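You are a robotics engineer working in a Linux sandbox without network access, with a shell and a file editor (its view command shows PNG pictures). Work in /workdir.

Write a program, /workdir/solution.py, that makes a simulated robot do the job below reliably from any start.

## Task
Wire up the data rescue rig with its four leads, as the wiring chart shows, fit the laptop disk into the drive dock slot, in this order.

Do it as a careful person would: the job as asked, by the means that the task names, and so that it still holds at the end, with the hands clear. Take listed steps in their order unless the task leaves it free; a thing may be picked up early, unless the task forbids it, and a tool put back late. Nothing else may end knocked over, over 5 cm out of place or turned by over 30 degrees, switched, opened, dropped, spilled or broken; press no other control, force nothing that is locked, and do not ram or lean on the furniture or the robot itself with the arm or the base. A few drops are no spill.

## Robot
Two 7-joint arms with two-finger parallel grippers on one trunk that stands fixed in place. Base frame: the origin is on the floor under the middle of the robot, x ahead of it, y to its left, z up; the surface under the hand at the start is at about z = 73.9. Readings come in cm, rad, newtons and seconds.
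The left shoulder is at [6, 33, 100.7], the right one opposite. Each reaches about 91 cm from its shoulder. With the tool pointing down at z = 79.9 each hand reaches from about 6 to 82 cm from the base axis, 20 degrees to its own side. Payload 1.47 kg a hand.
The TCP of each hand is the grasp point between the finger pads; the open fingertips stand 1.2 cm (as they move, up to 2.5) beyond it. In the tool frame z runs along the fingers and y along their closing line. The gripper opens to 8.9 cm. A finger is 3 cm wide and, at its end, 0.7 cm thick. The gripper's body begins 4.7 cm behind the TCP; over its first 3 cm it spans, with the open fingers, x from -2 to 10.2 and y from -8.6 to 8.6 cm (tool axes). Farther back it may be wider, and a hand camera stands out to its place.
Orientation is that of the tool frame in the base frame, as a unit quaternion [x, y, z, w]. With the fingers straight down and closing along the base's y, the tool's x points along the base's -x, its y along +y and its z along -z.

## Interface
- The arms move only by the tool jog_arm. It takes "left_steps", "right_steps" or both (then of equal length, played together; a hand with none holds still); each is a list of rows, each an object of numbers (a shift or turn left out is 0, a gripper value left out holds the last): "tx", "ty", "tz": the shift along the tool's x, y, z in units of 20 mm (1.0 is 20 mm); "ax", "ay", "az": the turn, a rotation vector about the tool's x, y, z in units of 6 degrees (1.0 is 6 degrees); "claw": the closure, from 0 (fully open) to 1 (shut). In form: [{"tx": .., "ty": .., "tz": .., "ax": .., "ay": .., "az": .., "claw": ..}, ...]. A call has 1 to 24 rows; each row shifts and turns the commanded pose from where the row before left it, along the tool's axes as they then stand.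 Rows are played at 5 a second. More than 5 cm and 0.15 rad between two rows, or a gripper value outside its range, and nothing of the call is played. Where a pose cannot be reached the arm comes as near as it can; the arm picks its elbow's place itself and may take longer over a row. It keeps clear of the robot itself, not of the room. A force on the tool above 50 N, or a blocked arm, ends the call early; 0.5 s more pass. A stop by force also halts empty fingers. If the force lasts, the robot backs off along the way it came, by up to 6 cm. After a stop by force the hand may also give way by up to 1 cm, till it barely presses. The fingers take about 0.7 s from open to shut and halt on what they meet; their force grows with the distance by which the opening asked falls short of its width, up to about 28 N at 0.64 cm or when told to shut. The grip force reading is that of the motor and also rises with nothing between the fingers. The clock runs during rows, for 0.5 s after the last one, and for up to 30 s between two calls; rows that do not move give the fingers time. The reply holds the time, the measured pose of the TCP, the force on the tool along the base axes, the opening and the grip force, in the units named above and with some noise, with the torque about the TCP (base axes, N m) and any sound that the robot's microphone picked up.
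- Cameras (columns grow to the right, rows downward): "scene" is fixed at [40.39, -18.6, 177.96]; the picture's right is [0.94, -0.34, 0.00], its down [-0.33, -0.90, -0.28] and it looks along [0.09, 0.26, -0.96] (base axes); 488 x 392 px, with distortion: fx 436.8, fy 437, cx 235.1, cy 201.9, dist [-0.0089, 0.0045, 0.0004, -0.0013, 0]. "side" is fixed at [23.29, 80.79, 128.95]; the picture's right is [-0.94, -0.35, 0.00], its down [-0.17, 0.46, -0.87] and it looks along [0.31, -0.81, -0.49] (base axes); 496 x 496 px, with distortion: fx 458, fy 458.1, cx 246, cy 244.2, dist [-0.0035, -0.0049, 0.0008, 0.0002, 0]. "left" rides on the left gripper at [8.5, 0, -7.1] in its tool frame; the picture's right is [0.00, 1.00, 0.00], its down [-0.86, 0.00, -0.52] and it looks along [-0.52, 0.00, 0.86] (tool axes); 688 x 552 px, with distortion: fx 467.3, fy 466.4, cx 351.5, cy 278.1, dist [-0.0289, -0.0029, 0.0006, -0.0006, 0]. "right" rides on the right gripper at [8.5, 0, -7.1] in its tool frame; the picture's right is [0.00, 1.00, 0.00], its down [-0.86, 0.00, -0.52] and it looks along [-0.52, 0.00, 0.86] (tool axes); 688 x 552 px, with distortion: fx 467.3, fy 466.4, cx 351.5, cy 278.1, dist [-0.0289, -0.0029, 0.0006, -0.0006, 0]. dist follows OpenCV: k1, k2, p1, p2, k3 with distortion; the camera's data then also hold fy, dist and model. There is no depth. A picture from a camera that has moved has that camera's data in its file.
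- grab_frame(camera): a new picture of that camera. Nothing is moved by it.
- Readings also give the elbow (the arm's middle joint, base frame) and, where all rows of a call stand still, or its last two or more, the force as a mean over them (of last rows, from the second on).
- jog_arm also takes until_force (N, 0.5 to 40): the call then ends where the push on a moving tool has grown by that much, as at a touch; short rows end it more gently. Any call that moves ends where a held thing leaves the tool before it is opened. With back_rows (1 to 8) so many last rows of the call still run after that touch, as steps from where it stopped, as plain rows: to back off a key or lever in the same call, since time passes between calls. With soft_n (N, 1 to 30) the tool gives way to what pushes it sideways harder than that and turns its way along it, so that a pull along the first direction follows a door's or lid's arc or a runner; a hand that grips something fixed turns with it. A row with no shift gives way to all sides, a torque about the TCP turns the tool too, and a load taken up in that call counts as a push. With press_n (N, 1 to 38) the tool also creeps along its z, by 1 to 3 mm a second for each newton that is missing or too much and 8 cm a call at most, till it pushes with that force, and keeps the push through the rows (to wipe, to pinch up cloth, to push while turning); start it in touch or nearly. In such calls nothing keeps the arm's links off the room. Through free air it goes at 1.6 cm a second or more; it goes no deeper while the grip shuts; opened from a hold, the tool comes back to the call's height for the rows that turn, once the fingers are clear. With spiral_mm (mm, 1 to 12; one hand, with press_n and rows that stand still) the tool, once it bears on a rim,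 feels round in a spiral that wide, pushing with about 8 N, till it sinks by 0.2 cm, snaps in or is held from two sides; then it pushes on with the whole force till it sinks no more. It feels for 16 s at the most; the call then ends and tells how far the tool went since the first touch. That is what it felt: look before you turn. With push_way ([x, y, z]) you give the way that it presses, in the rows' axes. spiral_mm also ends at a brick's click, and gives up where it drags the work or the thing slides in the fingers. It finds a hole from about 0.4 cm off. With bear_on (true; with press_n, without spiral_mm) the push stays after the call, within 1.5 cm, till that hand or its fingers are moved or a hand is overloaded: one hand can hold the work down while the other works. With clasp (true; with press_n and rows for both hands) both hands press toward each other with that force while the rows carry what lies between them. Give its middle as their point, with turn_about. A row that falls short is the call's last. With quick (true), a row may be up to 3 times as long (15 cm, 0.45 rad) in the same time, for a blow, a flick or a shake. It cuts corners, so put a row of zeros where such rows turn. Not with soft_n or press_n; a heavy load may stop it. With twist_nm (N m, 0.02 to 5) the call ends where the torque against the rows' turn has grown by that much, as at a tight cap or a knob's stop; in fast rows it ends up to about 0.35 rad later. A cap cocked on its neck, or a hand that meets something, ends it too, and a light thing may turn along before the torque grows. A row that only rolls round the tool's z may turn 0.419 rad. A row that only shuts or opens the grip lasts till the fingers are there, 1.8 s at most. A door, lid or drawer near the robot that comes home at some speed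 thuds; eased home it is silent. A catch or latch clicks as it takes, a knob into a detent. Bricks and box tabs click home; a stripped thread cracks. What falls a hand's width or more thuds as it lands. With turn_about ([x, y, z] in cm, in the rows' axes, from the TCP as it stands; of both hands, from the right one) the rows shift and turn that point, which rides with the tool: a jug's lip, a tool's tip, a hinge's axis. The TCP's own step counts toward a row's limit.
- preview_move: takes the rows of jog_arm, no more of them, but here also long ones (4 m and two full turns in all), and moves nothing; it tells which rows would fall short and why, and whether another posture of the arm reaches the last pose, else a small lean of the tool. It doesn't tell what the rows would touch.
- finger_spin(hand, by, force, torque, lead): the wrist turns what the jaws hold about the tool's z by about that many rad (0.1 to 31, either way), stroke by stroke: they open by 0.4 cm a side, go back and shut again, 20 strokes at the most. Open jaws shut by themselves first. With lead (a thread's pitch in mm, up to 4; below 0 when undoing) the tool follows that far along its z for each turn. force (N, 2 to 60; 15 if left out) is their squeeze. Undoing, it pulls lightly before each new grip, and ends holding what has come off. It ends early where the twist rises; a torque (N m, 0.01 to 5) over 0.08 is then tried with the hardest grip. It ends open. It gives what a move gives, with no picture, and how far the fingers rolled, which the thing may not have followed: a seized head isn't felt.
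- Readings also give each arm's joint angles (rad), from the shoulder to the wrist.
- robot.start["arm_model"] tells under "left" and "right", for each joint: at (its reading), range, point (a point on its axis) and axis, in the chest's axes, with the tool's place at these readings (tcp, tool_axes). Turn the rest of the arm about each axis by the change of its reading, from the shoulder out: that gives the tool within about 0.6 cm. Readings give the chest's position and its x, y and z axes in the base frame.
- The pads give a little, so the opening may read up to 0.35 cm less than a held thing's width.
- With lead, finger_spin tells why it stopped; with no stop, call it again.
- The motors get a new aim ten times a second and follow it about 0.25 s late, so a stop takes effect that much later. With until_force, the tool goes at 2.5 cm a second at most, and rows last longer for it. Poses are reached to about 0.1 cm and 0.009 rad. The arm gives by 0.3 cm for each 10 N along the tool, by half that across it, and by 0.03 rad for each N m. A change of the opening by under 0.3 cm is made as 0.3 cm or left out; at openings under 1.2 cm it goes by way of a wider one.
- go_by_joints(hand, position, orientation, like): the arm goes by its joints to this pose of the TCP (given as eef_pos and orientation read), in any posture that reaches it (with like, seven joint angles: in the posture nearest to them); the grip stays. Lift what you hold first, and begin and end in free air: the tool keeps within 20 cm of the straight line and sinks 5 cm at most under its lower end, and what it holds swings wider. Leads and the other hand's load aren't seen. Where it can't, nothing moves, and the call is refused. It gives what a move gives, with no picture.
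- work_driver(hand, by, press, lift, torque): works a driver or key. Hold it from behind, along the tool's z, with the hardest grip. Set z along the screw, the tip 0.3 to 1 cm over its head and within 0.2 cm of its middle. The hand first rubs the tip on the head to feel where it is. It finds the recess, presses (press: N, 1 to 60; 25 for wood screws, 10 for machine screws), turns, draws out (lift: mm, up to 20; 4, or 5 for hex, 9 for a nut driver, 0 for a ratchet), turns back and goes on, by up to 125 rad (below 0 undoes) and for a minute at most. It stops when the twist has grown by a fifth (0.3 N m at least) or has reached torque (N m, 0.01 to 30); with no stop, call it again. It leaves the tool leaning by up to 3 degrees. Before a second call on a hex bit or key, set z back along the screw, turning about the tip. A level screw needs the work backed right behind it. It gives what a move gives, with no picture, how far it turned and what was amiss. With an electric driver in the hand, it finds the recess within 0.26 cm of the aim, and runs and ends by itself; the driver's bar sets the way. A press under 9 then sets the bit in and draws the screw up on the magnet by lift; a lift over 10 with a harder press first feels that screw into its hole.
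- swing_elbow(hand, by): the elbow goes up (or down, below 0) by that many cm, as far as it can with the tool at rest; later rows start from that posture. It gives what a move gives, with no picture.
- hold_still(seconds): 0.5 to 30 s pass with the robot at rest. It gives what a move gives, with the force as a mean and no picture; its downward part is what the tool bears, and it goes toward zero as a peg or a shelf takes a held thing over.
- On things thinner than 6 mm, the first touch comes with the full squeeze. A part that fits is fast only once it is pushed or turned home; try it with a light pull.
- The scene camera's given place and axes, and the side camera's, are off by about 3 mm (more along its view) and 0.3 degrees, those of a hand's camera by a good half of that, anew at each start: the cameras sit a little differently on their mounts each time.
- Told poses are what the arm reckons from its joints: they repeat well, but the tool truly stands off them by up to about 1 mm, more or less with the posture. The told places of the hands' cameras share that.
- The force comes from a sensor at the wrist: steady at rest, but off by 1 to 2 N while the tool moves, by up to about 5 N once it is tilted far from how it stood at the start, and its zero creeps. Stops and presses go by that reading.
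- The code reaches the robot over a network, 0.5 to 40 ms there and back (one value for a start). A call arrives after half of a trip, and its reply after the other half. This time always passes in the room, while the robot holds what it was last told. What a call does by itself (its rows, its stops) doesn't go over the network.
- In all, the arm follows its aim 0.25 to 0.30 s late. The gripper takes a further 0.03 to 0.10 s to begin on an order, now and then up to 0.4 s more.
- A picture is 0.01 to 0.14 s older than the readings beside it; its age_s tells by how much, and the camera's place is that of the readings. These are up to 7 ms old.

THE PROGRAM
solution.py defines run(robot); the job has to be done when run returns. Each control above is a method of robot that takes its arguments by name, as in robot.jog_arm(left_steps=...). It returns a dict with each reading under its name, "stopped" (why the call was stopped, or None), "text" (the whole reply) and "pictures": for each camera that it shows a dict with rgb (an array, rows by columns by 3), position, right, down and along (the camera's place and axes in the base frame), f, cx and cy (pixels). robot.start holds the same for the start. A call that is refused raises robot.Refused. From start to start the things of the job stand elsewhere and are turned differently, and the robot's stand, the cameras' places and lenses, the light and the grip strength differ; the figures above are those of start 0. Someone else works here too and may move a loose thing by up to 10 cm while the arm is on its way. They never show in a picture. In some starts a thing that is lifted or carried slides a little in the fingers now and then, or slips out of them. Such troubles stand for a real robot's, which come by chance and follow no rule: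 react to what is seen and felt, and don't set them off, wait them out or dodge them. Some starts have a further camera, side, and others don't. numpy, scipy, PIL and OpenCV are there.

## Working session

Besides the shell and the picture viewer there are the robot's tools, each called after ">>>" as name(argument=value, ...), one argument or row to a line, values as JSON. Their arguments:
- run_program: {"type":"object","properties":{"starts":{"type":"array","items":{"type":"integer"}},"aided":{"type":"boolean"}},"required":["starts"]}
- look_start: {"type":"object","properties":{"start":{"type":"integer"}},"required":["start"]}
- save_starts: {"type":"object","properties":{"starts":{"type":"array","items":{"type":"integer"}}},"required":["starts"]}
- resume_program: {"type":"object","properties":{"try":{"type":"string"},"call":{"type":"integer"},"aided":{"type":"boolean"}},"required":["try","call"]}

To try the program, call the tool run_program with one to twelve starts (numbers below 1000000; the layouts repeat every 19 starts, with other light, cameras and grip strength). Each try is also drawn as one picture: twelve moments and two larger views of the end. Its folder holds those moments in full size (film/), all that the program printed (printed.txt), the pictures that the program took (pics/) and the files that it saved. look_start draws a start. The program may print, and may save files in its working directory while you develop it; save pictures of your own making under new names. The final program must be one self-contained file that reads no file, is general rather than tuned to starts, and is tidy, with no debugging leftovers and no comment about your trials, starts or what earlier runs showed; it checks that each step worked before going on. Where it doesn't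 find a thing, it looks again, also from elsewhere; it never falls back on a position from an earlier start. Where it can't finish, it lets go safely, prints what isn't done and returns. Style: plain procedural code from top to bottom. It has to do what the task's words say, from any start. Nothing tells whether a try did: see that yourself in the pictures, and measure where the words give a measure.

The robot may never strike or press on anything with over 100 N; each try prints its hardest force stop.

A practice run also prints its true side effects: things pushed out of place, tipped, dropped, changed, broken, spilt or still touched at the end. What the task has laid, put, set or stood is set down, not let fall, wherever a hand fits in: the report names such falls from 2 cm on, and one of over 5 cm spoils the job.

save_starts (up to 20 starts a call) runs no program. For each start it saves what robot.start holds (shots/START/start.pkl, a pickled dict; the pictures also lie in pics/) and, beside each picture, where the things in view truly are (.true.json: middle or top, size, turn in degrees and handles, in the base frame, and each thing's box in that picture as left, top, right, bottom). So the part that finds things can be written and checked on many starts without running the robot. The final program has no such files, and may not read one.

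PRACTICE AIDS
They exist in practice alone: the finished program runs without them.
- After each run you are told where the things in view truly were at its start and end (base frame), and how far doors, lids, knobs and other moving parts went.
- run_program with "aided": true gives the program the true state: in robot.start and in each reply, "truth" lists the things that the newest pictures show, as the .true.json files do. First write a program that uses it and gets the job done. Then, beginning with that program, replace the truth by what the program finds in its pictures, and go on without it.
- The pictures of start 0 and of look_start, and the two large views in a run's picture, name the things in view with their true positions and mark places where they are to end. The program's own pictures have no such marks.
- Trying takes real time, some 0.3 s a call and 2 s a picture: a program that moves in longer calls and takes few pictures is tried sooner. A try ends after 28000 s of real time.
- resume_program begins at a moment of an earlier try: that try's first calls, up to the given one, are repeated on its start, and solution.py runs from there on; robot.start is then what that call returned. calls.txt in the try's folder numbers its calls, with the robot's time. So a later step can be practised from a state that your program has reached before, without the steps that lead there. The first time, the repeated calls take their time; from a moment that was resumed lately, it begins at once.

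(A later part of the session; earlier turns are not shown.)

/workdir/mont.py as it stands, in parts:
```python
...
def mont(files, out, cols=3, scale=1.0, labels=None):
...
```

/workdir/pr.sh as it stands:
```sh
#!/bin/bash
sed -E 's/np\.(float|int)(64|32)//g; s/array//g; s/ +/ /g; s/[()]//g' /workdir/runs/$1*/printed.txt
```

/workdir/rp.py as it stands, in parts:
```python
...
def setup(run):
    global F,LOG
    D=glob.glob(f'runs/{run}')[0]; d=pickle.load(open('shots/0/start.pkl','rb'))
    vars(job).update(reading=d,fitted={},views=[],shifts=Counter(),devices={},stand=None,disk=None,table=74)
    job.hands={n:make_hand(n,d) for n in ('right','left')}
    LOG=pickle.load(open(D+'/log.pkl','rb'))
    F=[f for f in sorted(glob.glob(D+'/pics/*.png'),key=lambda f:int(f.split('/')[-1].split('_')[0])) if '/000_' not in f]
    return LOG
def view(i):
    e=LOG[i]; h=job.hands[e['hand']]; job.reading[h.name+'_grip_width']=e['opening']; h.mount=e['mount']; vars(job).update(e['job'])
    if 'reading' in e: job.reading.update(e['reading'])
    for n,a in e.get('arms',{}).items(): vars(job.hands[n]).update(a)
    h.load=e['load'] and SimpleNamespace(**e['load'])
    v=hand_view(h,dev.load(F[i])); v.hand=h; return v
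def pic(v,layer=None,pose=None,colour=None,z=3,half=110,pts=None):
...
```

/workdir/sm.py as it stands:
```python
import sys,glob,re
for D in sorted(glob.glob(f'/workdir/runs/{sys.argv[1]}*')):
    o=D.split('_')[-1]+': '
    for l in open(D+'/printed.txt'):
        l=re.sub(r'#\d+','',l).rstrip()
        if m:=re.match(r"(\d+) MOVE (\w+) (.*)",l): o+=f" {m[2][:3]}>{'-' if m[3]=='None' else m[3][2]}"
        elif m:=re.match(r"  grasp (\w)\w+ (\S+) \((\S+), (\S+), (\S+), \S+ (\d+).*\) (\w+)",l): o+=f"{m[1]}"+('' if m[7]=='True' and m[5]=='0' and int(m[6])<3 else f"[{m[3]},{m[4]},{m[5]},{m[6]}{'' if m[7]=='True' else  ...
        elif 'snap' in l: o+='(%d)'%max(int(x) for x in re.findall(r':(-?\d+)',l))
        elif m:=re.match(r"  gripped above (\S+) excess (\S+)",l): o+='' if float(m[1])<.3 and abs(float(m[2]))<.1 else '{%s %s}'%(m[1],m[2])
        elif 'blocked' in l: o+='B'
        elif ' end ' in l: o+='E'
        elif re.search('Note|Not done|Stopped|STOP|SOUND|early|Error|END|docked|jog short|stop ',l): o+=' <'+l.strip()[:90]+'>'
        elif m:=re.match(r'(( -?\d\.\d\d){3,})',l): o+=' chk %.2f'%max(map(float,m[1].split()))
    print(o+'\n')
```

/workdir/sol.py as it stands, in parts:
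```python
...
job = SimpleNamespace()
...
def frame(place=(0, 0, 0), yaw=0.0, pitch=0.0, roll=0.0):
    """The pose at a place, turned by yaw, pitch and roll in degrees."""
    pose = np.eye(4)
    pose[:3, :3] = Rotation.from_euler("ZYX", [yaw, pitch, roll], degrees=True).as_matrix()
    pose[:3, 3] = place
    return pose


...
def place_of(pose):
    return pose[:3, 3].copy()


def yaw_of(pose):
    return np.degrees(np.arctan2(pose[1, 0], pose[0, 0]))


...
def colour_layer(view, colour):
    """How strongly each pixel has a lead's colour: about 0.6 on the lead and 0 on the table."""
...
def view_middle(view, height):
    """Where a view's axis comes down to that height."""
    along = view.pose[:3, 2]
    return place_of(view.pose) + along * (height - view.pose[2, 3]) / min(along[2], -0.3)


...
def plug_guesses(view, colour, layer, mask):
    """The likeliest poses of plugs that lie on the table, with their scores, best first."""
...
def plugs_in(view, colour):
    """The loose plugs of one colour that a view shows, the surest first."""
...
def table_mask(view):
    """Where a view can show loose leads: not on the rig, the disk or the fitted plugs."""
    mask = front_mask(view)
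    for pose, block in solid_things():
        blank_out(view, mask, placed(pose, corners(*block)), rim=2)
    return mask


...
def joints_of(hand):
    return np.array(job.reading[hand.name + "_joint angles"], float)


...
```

>>> run_program(
  starts=[40,41,42,43,44,45,46,47],
)

```text
start 40: the program ran to its end; ended at 514 s after 429 calls; force stops 0; side effects: none; picture: runs/011_start40/film.png
truly, at the start (base frame, cm): red power lead middle [37.8, 4.1, 73.6]; red power plug middle [46.3, 10.9, 73.9], turned -65.0 degrees; red power plug middle [48.4, 6.3, 73.9], turned -67.0 degrees; blue data lead middle [38.9, -5.6, 73.6]; blue data plug middle [48.4, 0.4, 73.8], turned -69.0 degrees; blue data plug middle [49.5, -4.3, 73.8], turned -69.0 degrees; yellow network lead middle [38.4, -30.5, 73.6]; yellow network plug middle [48.6, -26.0, 74.0], turned -79.0 degrees; yellow network plug middle [49.5, -31.0, 74.0], turned -79.0 degrees; black video lead middle [26.9, -37.1, 73.6]; black video plug middle [41.1, -36.0, 73.9], turned -107.0 degrees; black video plug middle [38.2, -45.6, 73.8], turned -106.0 degrees; laptop disk middle [55.5, 27.6, 79.0], turned 19.0 degrees; drive dock slot top [65.5, 4.2, 77.7], turned -96.0 degrees; drive stand middle [55.5, 27.6, 74.7], turned 19.0 degrees
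truly, at the end (base frame, cm): red power lead middle [50.0, 14.3, 75.8]; red power plug middle [60.7, 18.8, 77.8], turned -96.0 degrees; red power plug middle [59.4, 7.7, 77.8], turned -96.0 degrees; blue data lead middle [48.1, -1.6, 75.8]; blue data plug middle [58.8, 2.1, 77.8], turned -96.0 degrees; blue data plug middle [57.7, -7.8, 77.8], turned -97.0 degrees; yellow network lead middle [45.3, -27.9, 75.7]; yellow network plug middle [56.1, -23.3, 77.8], turned -96.0 degrees; yellow network plug middle [54.8, -34.9, 77.8], turned -97.0 degrees; black video lead middle [44.5, -32.8, 75.8]; black video plug middle [56.5, -18.1, 77.8], turned -96.0 degrees; black video plug middle [53.0, -49.8, 77.8], turned -97.0 degrees; laptop disk middle [65.5, 4.1, 82.7], turned -96.0 degrees; drive dock slot top [65.5, 4.2, 77.7], turned -96.0 degrees; return label middle [51.2, 50.5, 80.8], turned -96.0 degrees; drive stand middle [55.5, 27.6, 74.7], turned 20.0 degrees

start 41: the program ran to its end; ended at 725 s after 508 calls; force stops 0; side effects: none; picture: runs/011_start41/film.png
truly, at the start (base frame, cm): red power lead middle [42.1, 28.7, 73.8]; red power plug middle [52.1, 24.4, 74.1], turned -127.0 degrees; red power plug middle [49.1, 20.4, 74.1], turned -127.0 degrees; blue data lead middle [41.9, 8.6, 73.8]; blue data plug middle [51.8, 13.2, 74.0], turned -78.0 degrees; blue data plug middle [52.9, 8.3, 74.0], turned -78.0 degrees; yellow network lead middle [38.9, -6.2, 73.9]; yellow network plug middle [49.3, -2.4, 74.2], turned -83.0 degrees; yellow network plug middle [49.9, -7.4, 74.2], turned -83.0 degrees; black video lead middle [27.3, -24.4, 73.7]; black video plug middle [41.5, -24.6, 74.1], turned -112.0 degrees; black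 video plug middle [37.8, -34.0, 74.1], turned -111.0 degrees; laptop disk middle [56.8, 40.3, 79.2], turned 24.0 degrees; drive dock slot top [66.4, 12.1, 77.9], turned -94.0 degrees; drive stand middle [56.8, 40.3, 74.9], turned 24.0 degrees; return label middle [50.6, 58.0, 81.1], turned -94.0 degrees
truly, at the end (base frame, cm): red power lead middle [50.6, 21.7, 76.0]; red power plug middle [61.1, 26.6, 78.0], turned -94.0 degrees; red power plug middle [60.2, 15.4, 78.0], turned -95.0 degrees; blue data lead middle [49.2, 5.7, 76.1]; blue data plug middle [59.8, 9.8, 78.0], turned -94.0 degrees; blue data plug middle [59.0, -0.1, 78.0], turned -95.0 degrees; yellow network lead middle [48.0, -16.4, 74.5]; yellow network plug middle [58.0, -15.6, 78.0], turned -94.0 degrees; yellow network plug middle [57.0, -11.4, 74.2], turned -73.0 degrees; black video lead middle [27.8, -28.5, 73.7]; black video plug middle [41.6, -24.7, 74.1], turned -98.0 degrees; black video plug middle [40.3, -34.3, 74.1], turned -94.0 degrees; laptop disk middle [56.8, 40.3, 79.2], turned 24.0 degrees; return label middle [50.6, 58.0, 81.1], turned -94.0 degrees; drive stand middle [56.8, 40.3, 74.9], turned 24.0 degrees; label feeder middle [55.6, 57.6, 77.3], turned -94.0 degrees

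start 42: the program ran to its end; ended at 501 s after 401 calls; force stops 0; side effects: none; picture: runs/011_start42/film.png
truly, at the start (base frame, cm): red power lead middle [39.0, 23.2, 74.8]; red power plug middle [49.8, 21.8, 75.1], turned -111.0 degrees; red power plug middle [48.0, 17.1, 75.1], turned -111.0 degrees; blue data lead middle [45.4, -4.0, 74.8]; blue data plug middle [56.3, -3.4, 75.0], turned -100.0 degrees; blue data plug middle [55.4, -8.3, 75.0], turned -100.0 degrees; yellow network lead middle [45.9, -15.9, 74.8]; yellow network plug middle [57.0, -17.0, 75.2], turned -109.0 degrees; yellow network plug middle [55.4, -21.7, 75.2], turned -109.0 degrees; black video lead middle [44.3, -41.5, 74.8]; black video plug middle [51.9, -29.5, 75.0], turned -53.0 degrees; black video plug middle [57.9, -37.5, 75.0], turned -53.0 degrees; laptop disk middle [40.1, 33.6, 80.2], turned -24.0 degrees; drive dock slot top [65.2, 11.4, 78.9], turned -85.0 degrees; drive stand middle [40.1, 33.6, 75.9], turned -24.0 degrees
truly, at the end (base frame, cm): red power lead middle [48.0, 18.4, 77.0]; red power plug middle [57.6, 24.8, 79.0], turned -85.0 degrees; red power plug middle [58.6, 13.7, 79.0], turned -85.0 degrees; blue data lead middle [49.2, 2.3, 77.0]; blue data plug middle [59.0, 8.1, 79.0], turned -85.0 degrees; blue data plug middle [59.8, -1.8, 79.0], turned -86.0 degrees; yellow network lead middle [51.6, -24.0, 76.9]; yellow network plug middle [61.4, -17.3, 79.0], turned -85.0 degrees; yellow network plug middle [62.4, -29.0, 79.0], turned -85.0 degrees; black video lead middle [51.8, -28.9, 77.0]; black video plug middle [60.7, -12.1, 79.0], turned -85.0 degrees; black video plug middle [63.4, -43.9, 79.0], turned -85.0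 degrees; laptop disk middle [65.2, 11.4, 83.9], turned -85.0 degrees; drive dock slot top [65.2, 11.4, 78.9], turned -85.0 degrees; drive stand middle [40.1, 33.7, 75.9], turned -24.0 degrees; return label middle [42.1, 54.1, 82.0], turned -85.0 degrees

start 43: the program ran to its end; ended at 441 s after 373 calls; force stops 0; side effects: none; picture: runs/011_start43/film.png
truly, at the start (base frame, cm): red power lead middle [42.1, 17.3, 73.4]; red power plug middle [52.1, 21.6, 73.7], turned -80.0 degrees; red power plug middle [52.9, 16.7, 73.7], turned -80.0 degrees; blue data lead middle [39.4, -8.9, 73.4]; blue data plug middle [49.3, -4.3, 73.6], turned -78.0 degrees; blue data plug middle [50.3, -9.2, 73.6], turned -78.0 degrees; yellow network lead middle [37.1, -25.3, 73.4]; yellow network plug middle [47.8, -22.4, 73.8], turned -88.0 degrees; yellow network plug middle [48.0, -27.4, 73.8], turned -88.0 degrees; black video lead middle [35.1, -40.9, 73.3]; black video plug middle [48.3, -35.7, 73.6], turned -89.0 degrees; black video plug middle [48.4, -45.7, 73.6], turned -89.0 degrees; laptop disk middle [38.0, 29.4, 78.8], turned -22.0 degrees; drive dock slot top [64.2, 8.6, 77.5], turned -94.0 degrees; drive stand middle [38.0, 29.4, 74.5], turned -22.0 degrees
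truly, at the end (base frame, cm): red power lead middle [48.3, 18.1, 75.6]; red power plug middle [58.7, 23.0, 77.6], turned -94.0 degrees; red power plug middle [58.0, 11.9, 77.6], turned -94.0 degrees; blue data lead middle [47.1, 2.0, 75.6]; blue data plug middle [57.6, 6.3, 77.6], turned -94.0 degrees; blue data plug middle [56.9, -3.6, 77.6], turned -94.0 degrees; yellow network lead middle [45.5, -24.3, 75.5]; yellow network plug middle [56.1, -19.2, 77.6], turned -93.0 degrees; yellow network plug middle [55.4, -30.8, 77.6], turned -94.0 degrees; black video lead middle [45.0, -29.2, 75.6]; black video plug middle [56.3, -14.0, 77.6], turned -94.0 degrees; black video plug middle [54.2, -45.8, 77.6], turned -94.0 degrees; laptop disk middle [64.2, 8.6, 82.5], turned -94.0 degrees; drive dock slot top [64.2, 8.6, 77.5], turned -94.0 degrees; drive stand middle [38.0, 29.4, 74.5], turned -22.0 degrees; return label middle [47.8, 54.3, 80.6], turned -94.0 degrees

start 44: the program ran to its end; ended at 592 s after 473 calls; force stops 0; side effects: none; picture: runs/011_start44/film.png
truly, at the start (base frame, cm): red power lead middle [48.3, 22.8, 74.3]; red power plug middle [58.5, 26.7, 74.6], turned -82.0 degrees; red power plug middle [59.2, 21.8, 74.6], turned -82.0 degrees; blue data lead middle [47.6, 5.6, 74.3]; blue data plug middle [57.3, 0.6, 74.5], turned -131.0 degrees; blue data plug middle [54.0, -3.2, 74.5], turned -131.0 degrees; yellow network lead middle [44.9, -15.0, 74.3]; yellow network plug middle [55.8, -12.7, 74.7], turned -92.0 degrees; yellow network plug middle [55.7, -17.7, 74.7], turned -91.0 degrees; black video lead middle [34.0, -26.7, 74.3]; black video plug middle [48.0, -24.3, 74.5], turned -101.0 degrees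; black video plug middle [46.1, -34.2, 74.5], turned -101.0 degrees; laptop disk middle [50.8, 39.2, 79.7], turned 5.0 degrees; drive dock slot top [72.3, 13.3, 78.4], turned -97.0 degrees; drive stand middle [50.8, 39.2, 75.4], turned 5.0 degrees
truly, at the end (base frame, cm): red power lead middle [56.8, 23.6, 76.5]; red power plug middle [67.5, 27.9, 78.5], turned -97.0 degrees; red power plug middle [66.2, 16.8, 78.5], turned -97.0 degrees; blue data lead middle [54.8, 7.5, 76.6]; blue data plug middle [65.5, 11.2, 78.5], turned -97.0 degrees; blue data plug middle [64.4, 1.5, 78.5], turned -97.0 degrees; yellow network lead middle [51.8, -18.6, 76.4]; yellow network plug middle [62.7, -14.1, 78.5], turned -97.0 degrees; yellow network plug middle [61.3, -25.7, 78.5], turned -97.0 degrees; black video lead middle [51.0, -23.5, 76.5]; black video plug middle [63.1, -8.9, 78.5], turned -97.0 degrees; black video plug middle [59.3, -40.6, 78.5], turned -97.0 degrees; laptop disk middle [72.2, 13.3, 83.4], turned -97.0 degrees; drive dock slot top [72.3, 13.3, 78.4], turned -97.0 degrees; drive stand middle [50.8, 39.2, 75.4], turned 5.0 degrees; return label middle [58.3, 59.8, 81.5], turned -97.0 degrees
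truly, parts that move: teal mailer right inner wall turns from 90 (shut) to 0 (open) degrees: -0 at the start, -0 to -0 on the way, -0 at the end

start 45: the program ran to its end; ended at 599 s after 479 calls; force stops 0; side effects: none; picture: runs/011_start45/film.png
truly, at the start (base frame, cm): red power lead middle [39.2, 9.9, 74.1]; red power plug middle [49.8, 12.4, 74.4], turned -90.0 degrees; red power plug middle [49.8, 7.4, 74.4], turned -90.0 degrees; blue data lead middle [53.5, 5.6, 74.1]; blue data plug middle [61.9, 12.9, 74.3], turned -66.0 degrees; blue data plug middle [63.9, 8.3, 74.3], turned -66.0 degrees; yellow network lead middle [56.7, -21.4, 74.1]; yellow network plug middle [64.2, -13.2, 74.5], turned -56.0 degrees; yellow network plug middle [67.0, -17.4, 74.5], turned -56.0 degrees; black video lead middle [46.8, -38.4, 74.1]; black video plug middle [55.9, -27.5, 74.3], turned -61.0 degrees; black video plug middle [60.8, -36.2, 74.3], turned -61.0 degrees; laptop disk middle [49.9, 32.0, 79.5], turned 35.0 degrees; drive dock slot top [73.9, 11.8, 78.2], turned -84.0 degrees; drive stand middle [49.9, 32.0, 75.2], turned 35.0 degrees; return label middle [49.6, 53.8, 81.3], turned -84.0 degrees
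truly, at the end (base frame, cm): red power lead middle [56.5, 18.2, 76.2]; red power plug middle [65.9, 24.9, 78.3], turned -83.0 degrees; red power plug middle [67.1, 13.8, 78.3], turned -84.0 degrees; blue data lead middle [58.3, 1.7, 76.4]; blue data plug middle [67.8, 8.2, 78.3], turned -83.0 degrees; blue data plug middle [68.9, -1.6, 78.3], turned -84.0 degrees; yellow network lead middle [61.4, -24.5, 76.2]; yellow network plug middle [70.9, -17.1, 78.3], turned -83.0 degrees; yellow network plug middle [72.2, -28.7, 78.3], turned -84.0 degrees; black video lead middle [61.7, -28.9, 76.3]; black video plug middle [70.1, -11.9, 78.3], turned -83.0 degrees; black video plug middle [73.7, -43.6, 78.3], turned -84.0 degrees; laptop disk middle [74.0, 11.7, 83.2], turned -84.0 degrees; drive dock slot top [73.9, 11.8, 78.2], turned -84.0 degrees; return label middle [49.6, 53.8, 81.3], turned -84.0 degrees; drive stand middle [49.8, 31.9, 75.2], turned 35.0 degrees

start 46: the program ran to its end; ended at 309 s after 234 calls; force stops 1, the hardest at 63 N; side effects: none; picture: runs/011_start46/film.png
truly, at the start (base frame, cm): red power lead middle [45.8, 17.2, 74.2]; red power plug middle [56.6, 19.1, 74.5], turned -94.0 degrees; red power plug middle [56.3, 14.1, 74.5], turned -94.0 degrees; blue data lead middle [41.2, 4.3, 74.2]; blue data plug middle [49.3, 11.7, 74.4], turned -61.0 degrees; blue data plug middle [51.8, 7.3, 74.4], turned -61.0 degrees; yellow network lead middle [43.4, -18.5, 74.2]; yellow network plug middle [54.4, -17.4, 74.6], turned -98.0 degrees; yellow network plug middle [53.8, -22.4, 74.6], turned -98.0 degrees; black video lead middle [38.2, -30.5, 74.2]; black video plug middle [51.7, -26.1, 74.5],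 turned -93.0 degrees; black video plug middle [51.3, -36.1, 74.5], turned -93.0 degrees; laptop disk middle [49.1, 36.7, 79.6], turned 18.0 degrees; drive dock slot top [67.3, 14.1, 78.3], turned -91.0 degrees; drive stand middle [49.1, 36.7, 75.3], turned 18.0 degrees
truly, at the end (base frame, cm): red power lead middle [50.8, 22.7, 76.4]; red power plug middle [61.0, 28.2, 78.4], turned -91.0 degrees; red power plug middle [60.9, 17.0, 78.4], turned -91.0 degrees; blue data lead middle [50.5, 6.6, 76.5]; blue data plug middle [60.8, 11.4, 78.4], turned -90.0 degrees; blue data plug middle [60.7, 1.5, 78.4], turned -91.0 degrees; yellow network lead middle [48.2, -13.8, 75.4]; yellow network plug middle [60.7, -14.1, 78.4], turned -91.0 degrees; yellow network plug middle [54.2, -22.6, 74.6], turned -121.0 degrees; black video lead middle [38.7, -28.1, 74.2]; black video plug middle [51.7, -26.1, 74.5], turned -93.0 degrees; black video plug middle [52.1, -30.8, 74.5], turned -86.0 degrees; laptop disk middle [49.1, 36.7, 79.6], turned 18.0 degrees; drive dock slot top [67.3, 14.1, 78.3], turned -91.0 degrees; drive stand middle [49.1, 36.7, 75.3], turned 18.0 degrees; return label middle [48.4, 58.9, 81.5], turned -91.0 degrees

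start 47: the program ran to its end; ended at 736 s after 565 calls; force stops 0; side effects: none; picture: runs/011_start47/film.png
truly, at the start (base frame, cm): red power lead middle [38.8, 30.7, 73.4]; red power plug middle [49.9, 31.6, 73.7], turned -109.0 degrees; red power plug middle [48.3, 26.9, 73.7], turned -109.0 degrees; blue data lead middle [38.5, 21.0, 73.4]; blue data plug middle [48.5, 16.7, 73.6], turned -126.0 degrees; blue data plug middle [45.6, 12.6, 73.6], turned -126.0 degrees; yellow network lead middle [38.9, -14.6, 73.7]; yellow network plug middle [47.5, -7.2, 73.8], turned -64.0 degrees; yellow network plug middle [49.6, -11.9, 73.8], turned -61.0 degrees; black video lead middle [34.7, -17.3, 73.4]; black video plug middle [48.4, -20.1, 73.6], turned -117.0 degrees; black video plug middle [43.8, -28.0, 73.6], turned -118.0 degrees; laptop disk middle [36.1, 36.2, 78.8], turned -5.0 degrees; drive dock slot top [62.3, 16.8, 77.5], turned -95.0 degrees; drive stand middle [36.1, 36.2, 74.5], turned -5.0 degrees; return label middle [46.6, 62.7, 80.6], turned -95.0 degrees
truly, at the end (base frame, cm): red power lead middle [46.6, 25.3, 75.7]; red power plug middle [57.0, 31.2, 77.6], turned -95.0 degrees; red power plug middle [56.1, 20.1, 77.6], turned -95.0 degrees; blue data lead middle [45.0, 10.4, 75.6]; blue data plug middle [55.6, 14.5, 77.6], turned -95.0 degrees; blue data plug middle [54.8, 4.6, 77.6], turned -95.0 degrees; yellow network lead middle [43.0, -15.9, 75.6]; yellow network plug middle [53.7, -11.0, 77.6], turned -95.0 degrees; yellow network plug middle [52.7, -22.6, 77.6], turned -95.0 degrees; black video lead middle [32.8, -19.3, 73.4]; black video plug middle [45.2, -4.9, 73.6], turned -44.0 degrees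; black video plug middle [43.9, -30.0, 73.6], turned -98.0 degrees; laptop disk middle [36.1, 36.2, 78.8], turned -5.0 degrees; drive dock slot top [62.3, 16.8, 77.5], turned -95.0 degrees; drive stand middle [36.1, 36.2, 74.5], turned -5.0 degrees; return label middle [46.6, 62.7, 80.6], turned -95.0 degrees
```

```bash
cd /workdir; python sm.py 011
```

```text
start40:  red>Pl(8) red>Dr(21) blu>Rr(19) blu>Dl(16) yel>Rr(9) bla>Sr(10) bla>-r[2.0,0,0,0 aside] yel>Br(13) bla>Rr(23) chk 0.32 <docked [ 0.   -0.09  0.04] 0.74> <END 8 514>

start41:  red>Pl(15) yel>Rr(11) blu>Rr(8) blu>Dl(15) red>Dl(18) bla>Sr <Note: the right arm refused a move: it found no way there; nothing moved> bla>Sr <Note: the right arm refused a move: it found no way there; nothing moved> bla>Sr <Note: the right arm refused a move: it found no way there; nothing moved> bla>Sr <Note: the right arm refused a move: it found no way there; nothing moved> yel>Bl[2.0,0,0,0 aside] <SOUND heard: thud> yel>Bl[4.9,35,0,74 aside] <Note: a yellow plug moved under the hand> yel>Bl[6.2,22,0,126 aside] <Note: a yellow plug is no longer where it was> bla>Sr <Note: the right arm refused a move: it found no way there; nothing moved> bla>Sr <Note: the right arm refused a move: it found no way there; nothing moved> yel>Bl[6.2,22,0,129 aside] <Note: a yellow plug is no longer where it was> yel>Bl[4.9,35,0,86 aside] <Note: a yellow plug moved under the hand> <Stopped: too many attempts at the leads failed> <Not done: the yellow lead is not in BACKUP SERVER NETWORK> <Not done: the black lead is not in RESCUE COMPUTER VIDEO> <Not done: the black lead is not in SMALL MONITOR VIDEO> <Not done: the disk is not in the dock> <END 5 725>

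start42:  red>Dl(11) red>Pl(13) blu>Dl(11) blu>Rl(18) yel>Rr(12) bla>Sr(13) bla>-r[2.0,0,0,0 aside] yel>Br(10) bla>Rr(24) chk 0.33 <docked [ 0.  -0.   0.1] 0.77> <END 8 501>

start43:  red>Dl(11) red>Pl(14) blu>Dl(11) blu>Rr(15) yel>Rr(11) yel>Br(11) bla>Sr(26) bla>Rr(24) chk 0.34 <docked [-0.   -0.03  0.03] 0.76> <END 8 441>

start44:  red>Dl(20) red>Pl(19) blu>Dl(12) blu>Rr(12) yel>Rr(12) bla>Sr <Note: the right arm refused a move: it found no way there; nothing moved> bla>Sr(17) bla>-r[2.0,0,0,0 aside] yel>Br(13) bla>Rr(14) chk 0.36 <docked [ 0.   -0.   -0.16] 0.7> <END 8 592>

start45:  red>Pl(12) blu>Rl(14) bla>Sr(22) blu>-l[2.0,0,0,0 aside] red>Dr(14) blu>Dl(9) bla>-r[3.2,10,0,0 aside] yel>Br(11) bla>-r[2.0,-10,0,0 aside] yel>R <Note: a yellow plug is no longer where it was> yel>Rr(10) bla>Rr(21) chk 0.32 <docked [ 0.   -0.05  0.11] 0.79> <END 8 599>

start46:  red>Pl(18) red>Dl(14) blu>Rl(9) blu>Dl(12) yel>Rr(12) bla>Sr <Note: a black plug moved under the hand> <STOP go_by_joints stopped (right hand): the force on the tool passed its limit at 63 N (th> <stop stopped (right hand): the force on the tool passed its limit at 63 N (the readings ar> <Stopped: the right arm was held up on its way> <Not done: the yellow lead is not in BACKUP SERVER NETWORK> <Not done: the black lead is not in RESCUE COMPUTER VIDEO> <Not done: the black lead is not in SMALL MONITOR VIDEO> <Not done: the disk is not in the dock> <END 5 309>

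start47:  red>Dl(9) red>PlB(19) blu>Rl(21) blu>Dl(10) bla>Sr <Note: the right arm refused a move: it found no way there; nothing moved> bla>Sr <Note: the right arm refused a move: it found no way there; nothing moved> <Note: the right arm refused a move: it found no way there; nothing moved> bla>Sr <Note: a black plug is no longer where it was> bla>Sr <Note: a black plug is no longer where it was> bla>-r[2.0,10,0,0 aside] yel>Br{0.68 0.00}(13) yel>Rl(14) bla>Sr <Note: a black plug moved under the hand> bla>Sr <Note: the right arm refused a move: it found no way there; nothing moved> bla>Sr <Note: the right arm refused a move: it found no way there; nothing moved> bla>Sr <Note: the right arm refused a move: it found no way there; nothing moved> bla>Sr <Note: the right arm refused a move: it found no way there; nothing moved> bla>Sr <Note: the right arm refused a move: it found no way there; nothing moved> <Stopped: too many attempts at the leads failed> <Not done: the black lead is not in RESCUE COMPUTER VIDEO> <Not done: the black lead is not in SMALL MONITOR VIDEO> <Not done: the disk is not in the dock> <END 6 736>
```

```bash
cd /workdir && ./pr.sh 011_start46 | sed -n '/MOVE black/,/Stopped/p' | cut -c1-400; tail -12 runs/011_start46/calls.txt; grep -h posture runs/011*/printed.txt | head -20; python - <<'E'
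from rp import *
import glob
ims=[]
for r,k in (('011_start46',-1),('011_start41',7),('011_start47',9)):
    f=sorted(glob.glob(f'runs/{r}/film/*.png')); ims.append(cv2.resize(cv2.imread(f[k]),(688,552)))
L=setup('011_start46'); n=len(L)
for i in range(n-3,n): ims.append(pic(view(i),z=1)); print(joints_of(job.hands['right']))
mont(ims,'v/a.png',3,.7)
E
```

```text
249 MOVE black 'SMALL MONITOR', 'VIDEO'
#33 again [-0.02 -0.42 -7.89] 1.36 free [ 0.11 0.03 -5.73] 0.99
#34 again [0.05 0.46 7.17] 1.75 free [-0.05 0.08 -0.72] 0.89
#35 again [-0.53 -0.63 -9.95] 1.37 free [-0.29 0.28 17.69] 0.5
 grasp right 1 2.5, 10, 0, 1.5, 0, 9.0 True 2.1
#36 again [0.93 0.77 9.93] 1.37 free [ -0.32 0.3 -11.09] 0.87
Note: a black plug moved under the hand
 STOP go_by_joints stopped right hand: the force on the tool passed its limit at 63 N the readings are from after the stop; the commanded pose is now the measured one
 posture [-1.43 -0.61 1.31 2.42 0.78 0.87 2.73] [ 1.03 0.48 -1.09 2.42 1. 0.65 2.59]
 stop stopped right hand: the force on the tool passed its limit at 63 N the readings are from after the stop; the commanded pose is now the measured one [ 48.74 -36.08 89.82] [ 47.64 -35.78 76.41] [-0.4 -0.5 -0.6]
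Stopped: the right arm was held up on its way
223 284.1 s go_by_joints
224 288.1 s go_by_joints
225 288.2 s grab_frame
226 292.9 s go_by_joints
227 294.1 s go_by_joints
228 298.1 s go_by_joints
229 300.4 s jog_arm
230 300.5 s grab_frame
231 302.3 s go_by_joints
232 305.9 s go_by_joints
233 307.5 s go_by_joints
234 309.1 s go_by_joints
  posture [-0.56  0.01  0.18  2.55 -0.    0.58  2.96] [-1.09  0.02  0.71  2.55 -0.02  0.58  2.96]
  posture [ 0.24 -0.01  0.02  2.41  0.    0.74 -2.92] [ 0.85 -0.01 -0.59  2.41 -0.01  0.73 -2.91]
  posture [ 1.08 -0.01 -0.83  2.29 -0.14  0.51 -2.85] [ 0.3  -0.01 -0.06  2.3  -0.13  0.51 -2.85]
  posture [ 0.18 -0.    0.02  2.37  0.    0.78  2.99] [-0.55 -0.    0.75  2.37  0.01  0.77  2.99]
  posture [-1.43 -0.61  1.31  2.42  0.78  0.87  2.73] [ 1.03  0.48 -1.09  2.42  1.    0.65  2.59]
[ 1.45  0.44 -1.47  2.48  0.79  0.57  2.68]
[ 1.15  0.43 -1.24  2.29  0.59  0.79  2.69]
[ 1.32  0.64 -1.3   2.46  1.13  0.61  2.52]
```

View /workdir/v/a.png

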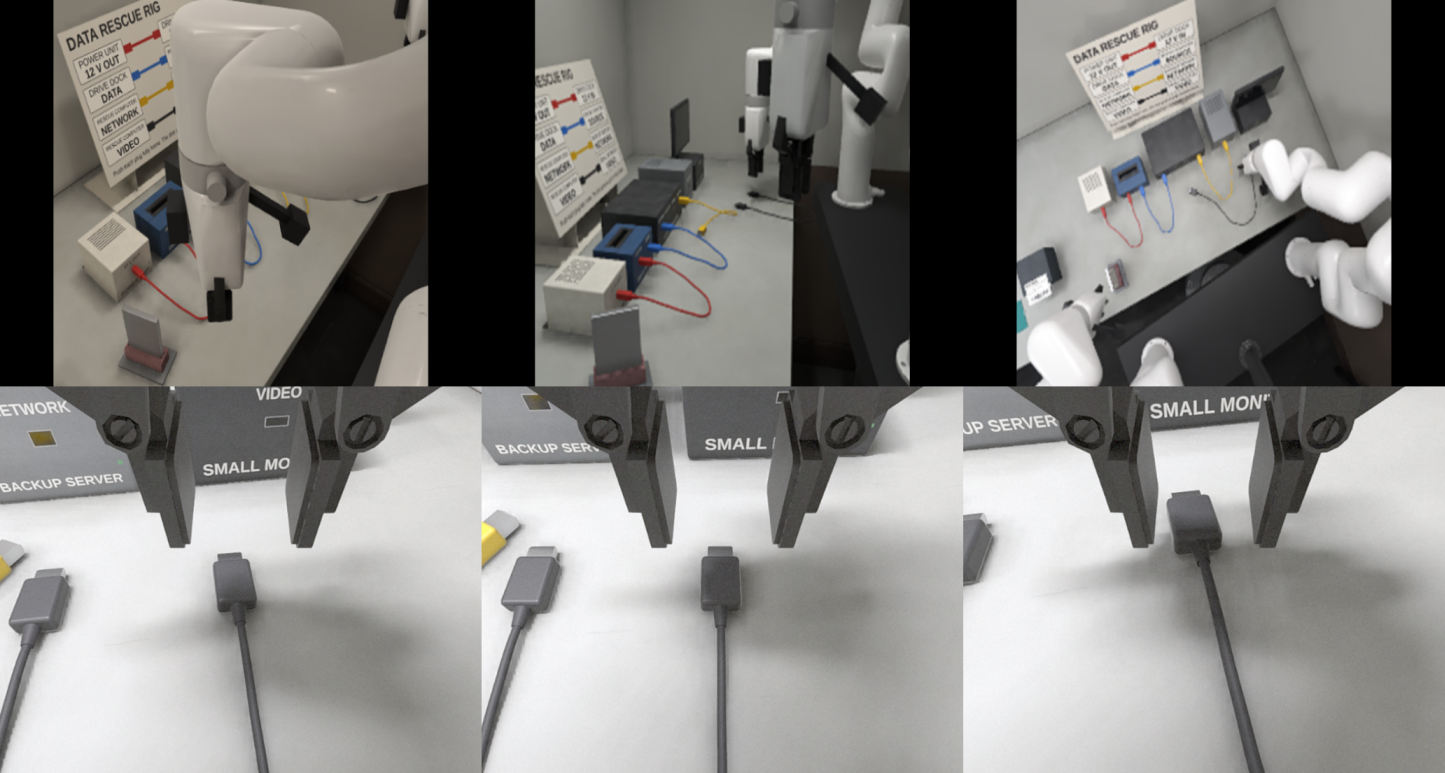

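```bash
cd /workdir && cat > t7.py <<'E'
from rp import *
ims=[]
for run,js in eval(sys.argv[1]):
    L=setup(run); c=sys.argv[2]
    for j in js:
        v=view(j); l=colour_layer(v,c); G=plug_guesses(v,c,l,table_mask(v)); P=plugs_in(v,c); m=view_middle(v,job.table)
        print(j,[(round(s,2),round(yaw_of(g))) for s,g in G],[(round(p.sureness,2),round(yaw_of(p.pose))) for p in P])
        g=min([g for s,g in G] or [frame(m)],key=lambda g:np.linalg.norm(place_of(g)-m)); Q=min([p.pose for p in P] or [g],key=lambda g:np.linalg.norm(place_of(g)-m))
        ims+=[pic(v,None,Q,c,z=2),pic(v,l*table_mask(v),g,c,z=2)]
mont(ims,'v/a.png',6)
E
./pr.sh 011_start47 | grep -B2 "no longer\|moved under" | cut -c1-100;  ./pr.sh 011_start45 | grep -B2 "no longer\|moved under" | cut -c1-100; python t7.py "[('011_start46',(33,35,36))]" black
```

```text
#37 again [ 0.15 0. -0.28] 1.85 free [-0.05 0.07 -0.3 ] 1.0
 grasp right -1 2.0, 10, 0, 1.5, 0, 6.3 True 3.8
#38Note: a black plug is no longer where it was
--
#40 again [0.07 0.06 0.31] 1.84 free [-0.04 0.05 -0.29] 1.0
 grasp right -1 2.0, 10, 0, 1.5, 0, 6.4 True 3.8
#41Note: a black plug is no longer where it was
--
 grasp right -1 2.0, 10, 0, 1.5, 0, 1.9 True 3.7
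#60 again [ 0.57 0.02 -0.09] 1.44 free [ -0.4 0.39 -12.77] 0.88
Note: a black plug moved under the hand
#52 found black [[ -7.71, -45.32], 11, 1.56]
424 MOVE yellow 'RESCUE COMPUTER', 'NETWORK'
#53Note: a yellow plug is no longer where it was
33 [(0.92, 0), (0.88, -10), (0.47, 10), (0.39, -170), (0.32, -20)] [(1.86, -3), (1.36, -10)]
35 [(0.93, 0), (0.9, -10), (0.46, 10), (0.39, -170), (0.32, -130)] [(1.85, -3), (1.37, -13)]
36 [(0.67, -10), (0.53, -180), (0.38, 20)] [(1.54, -3)]
```

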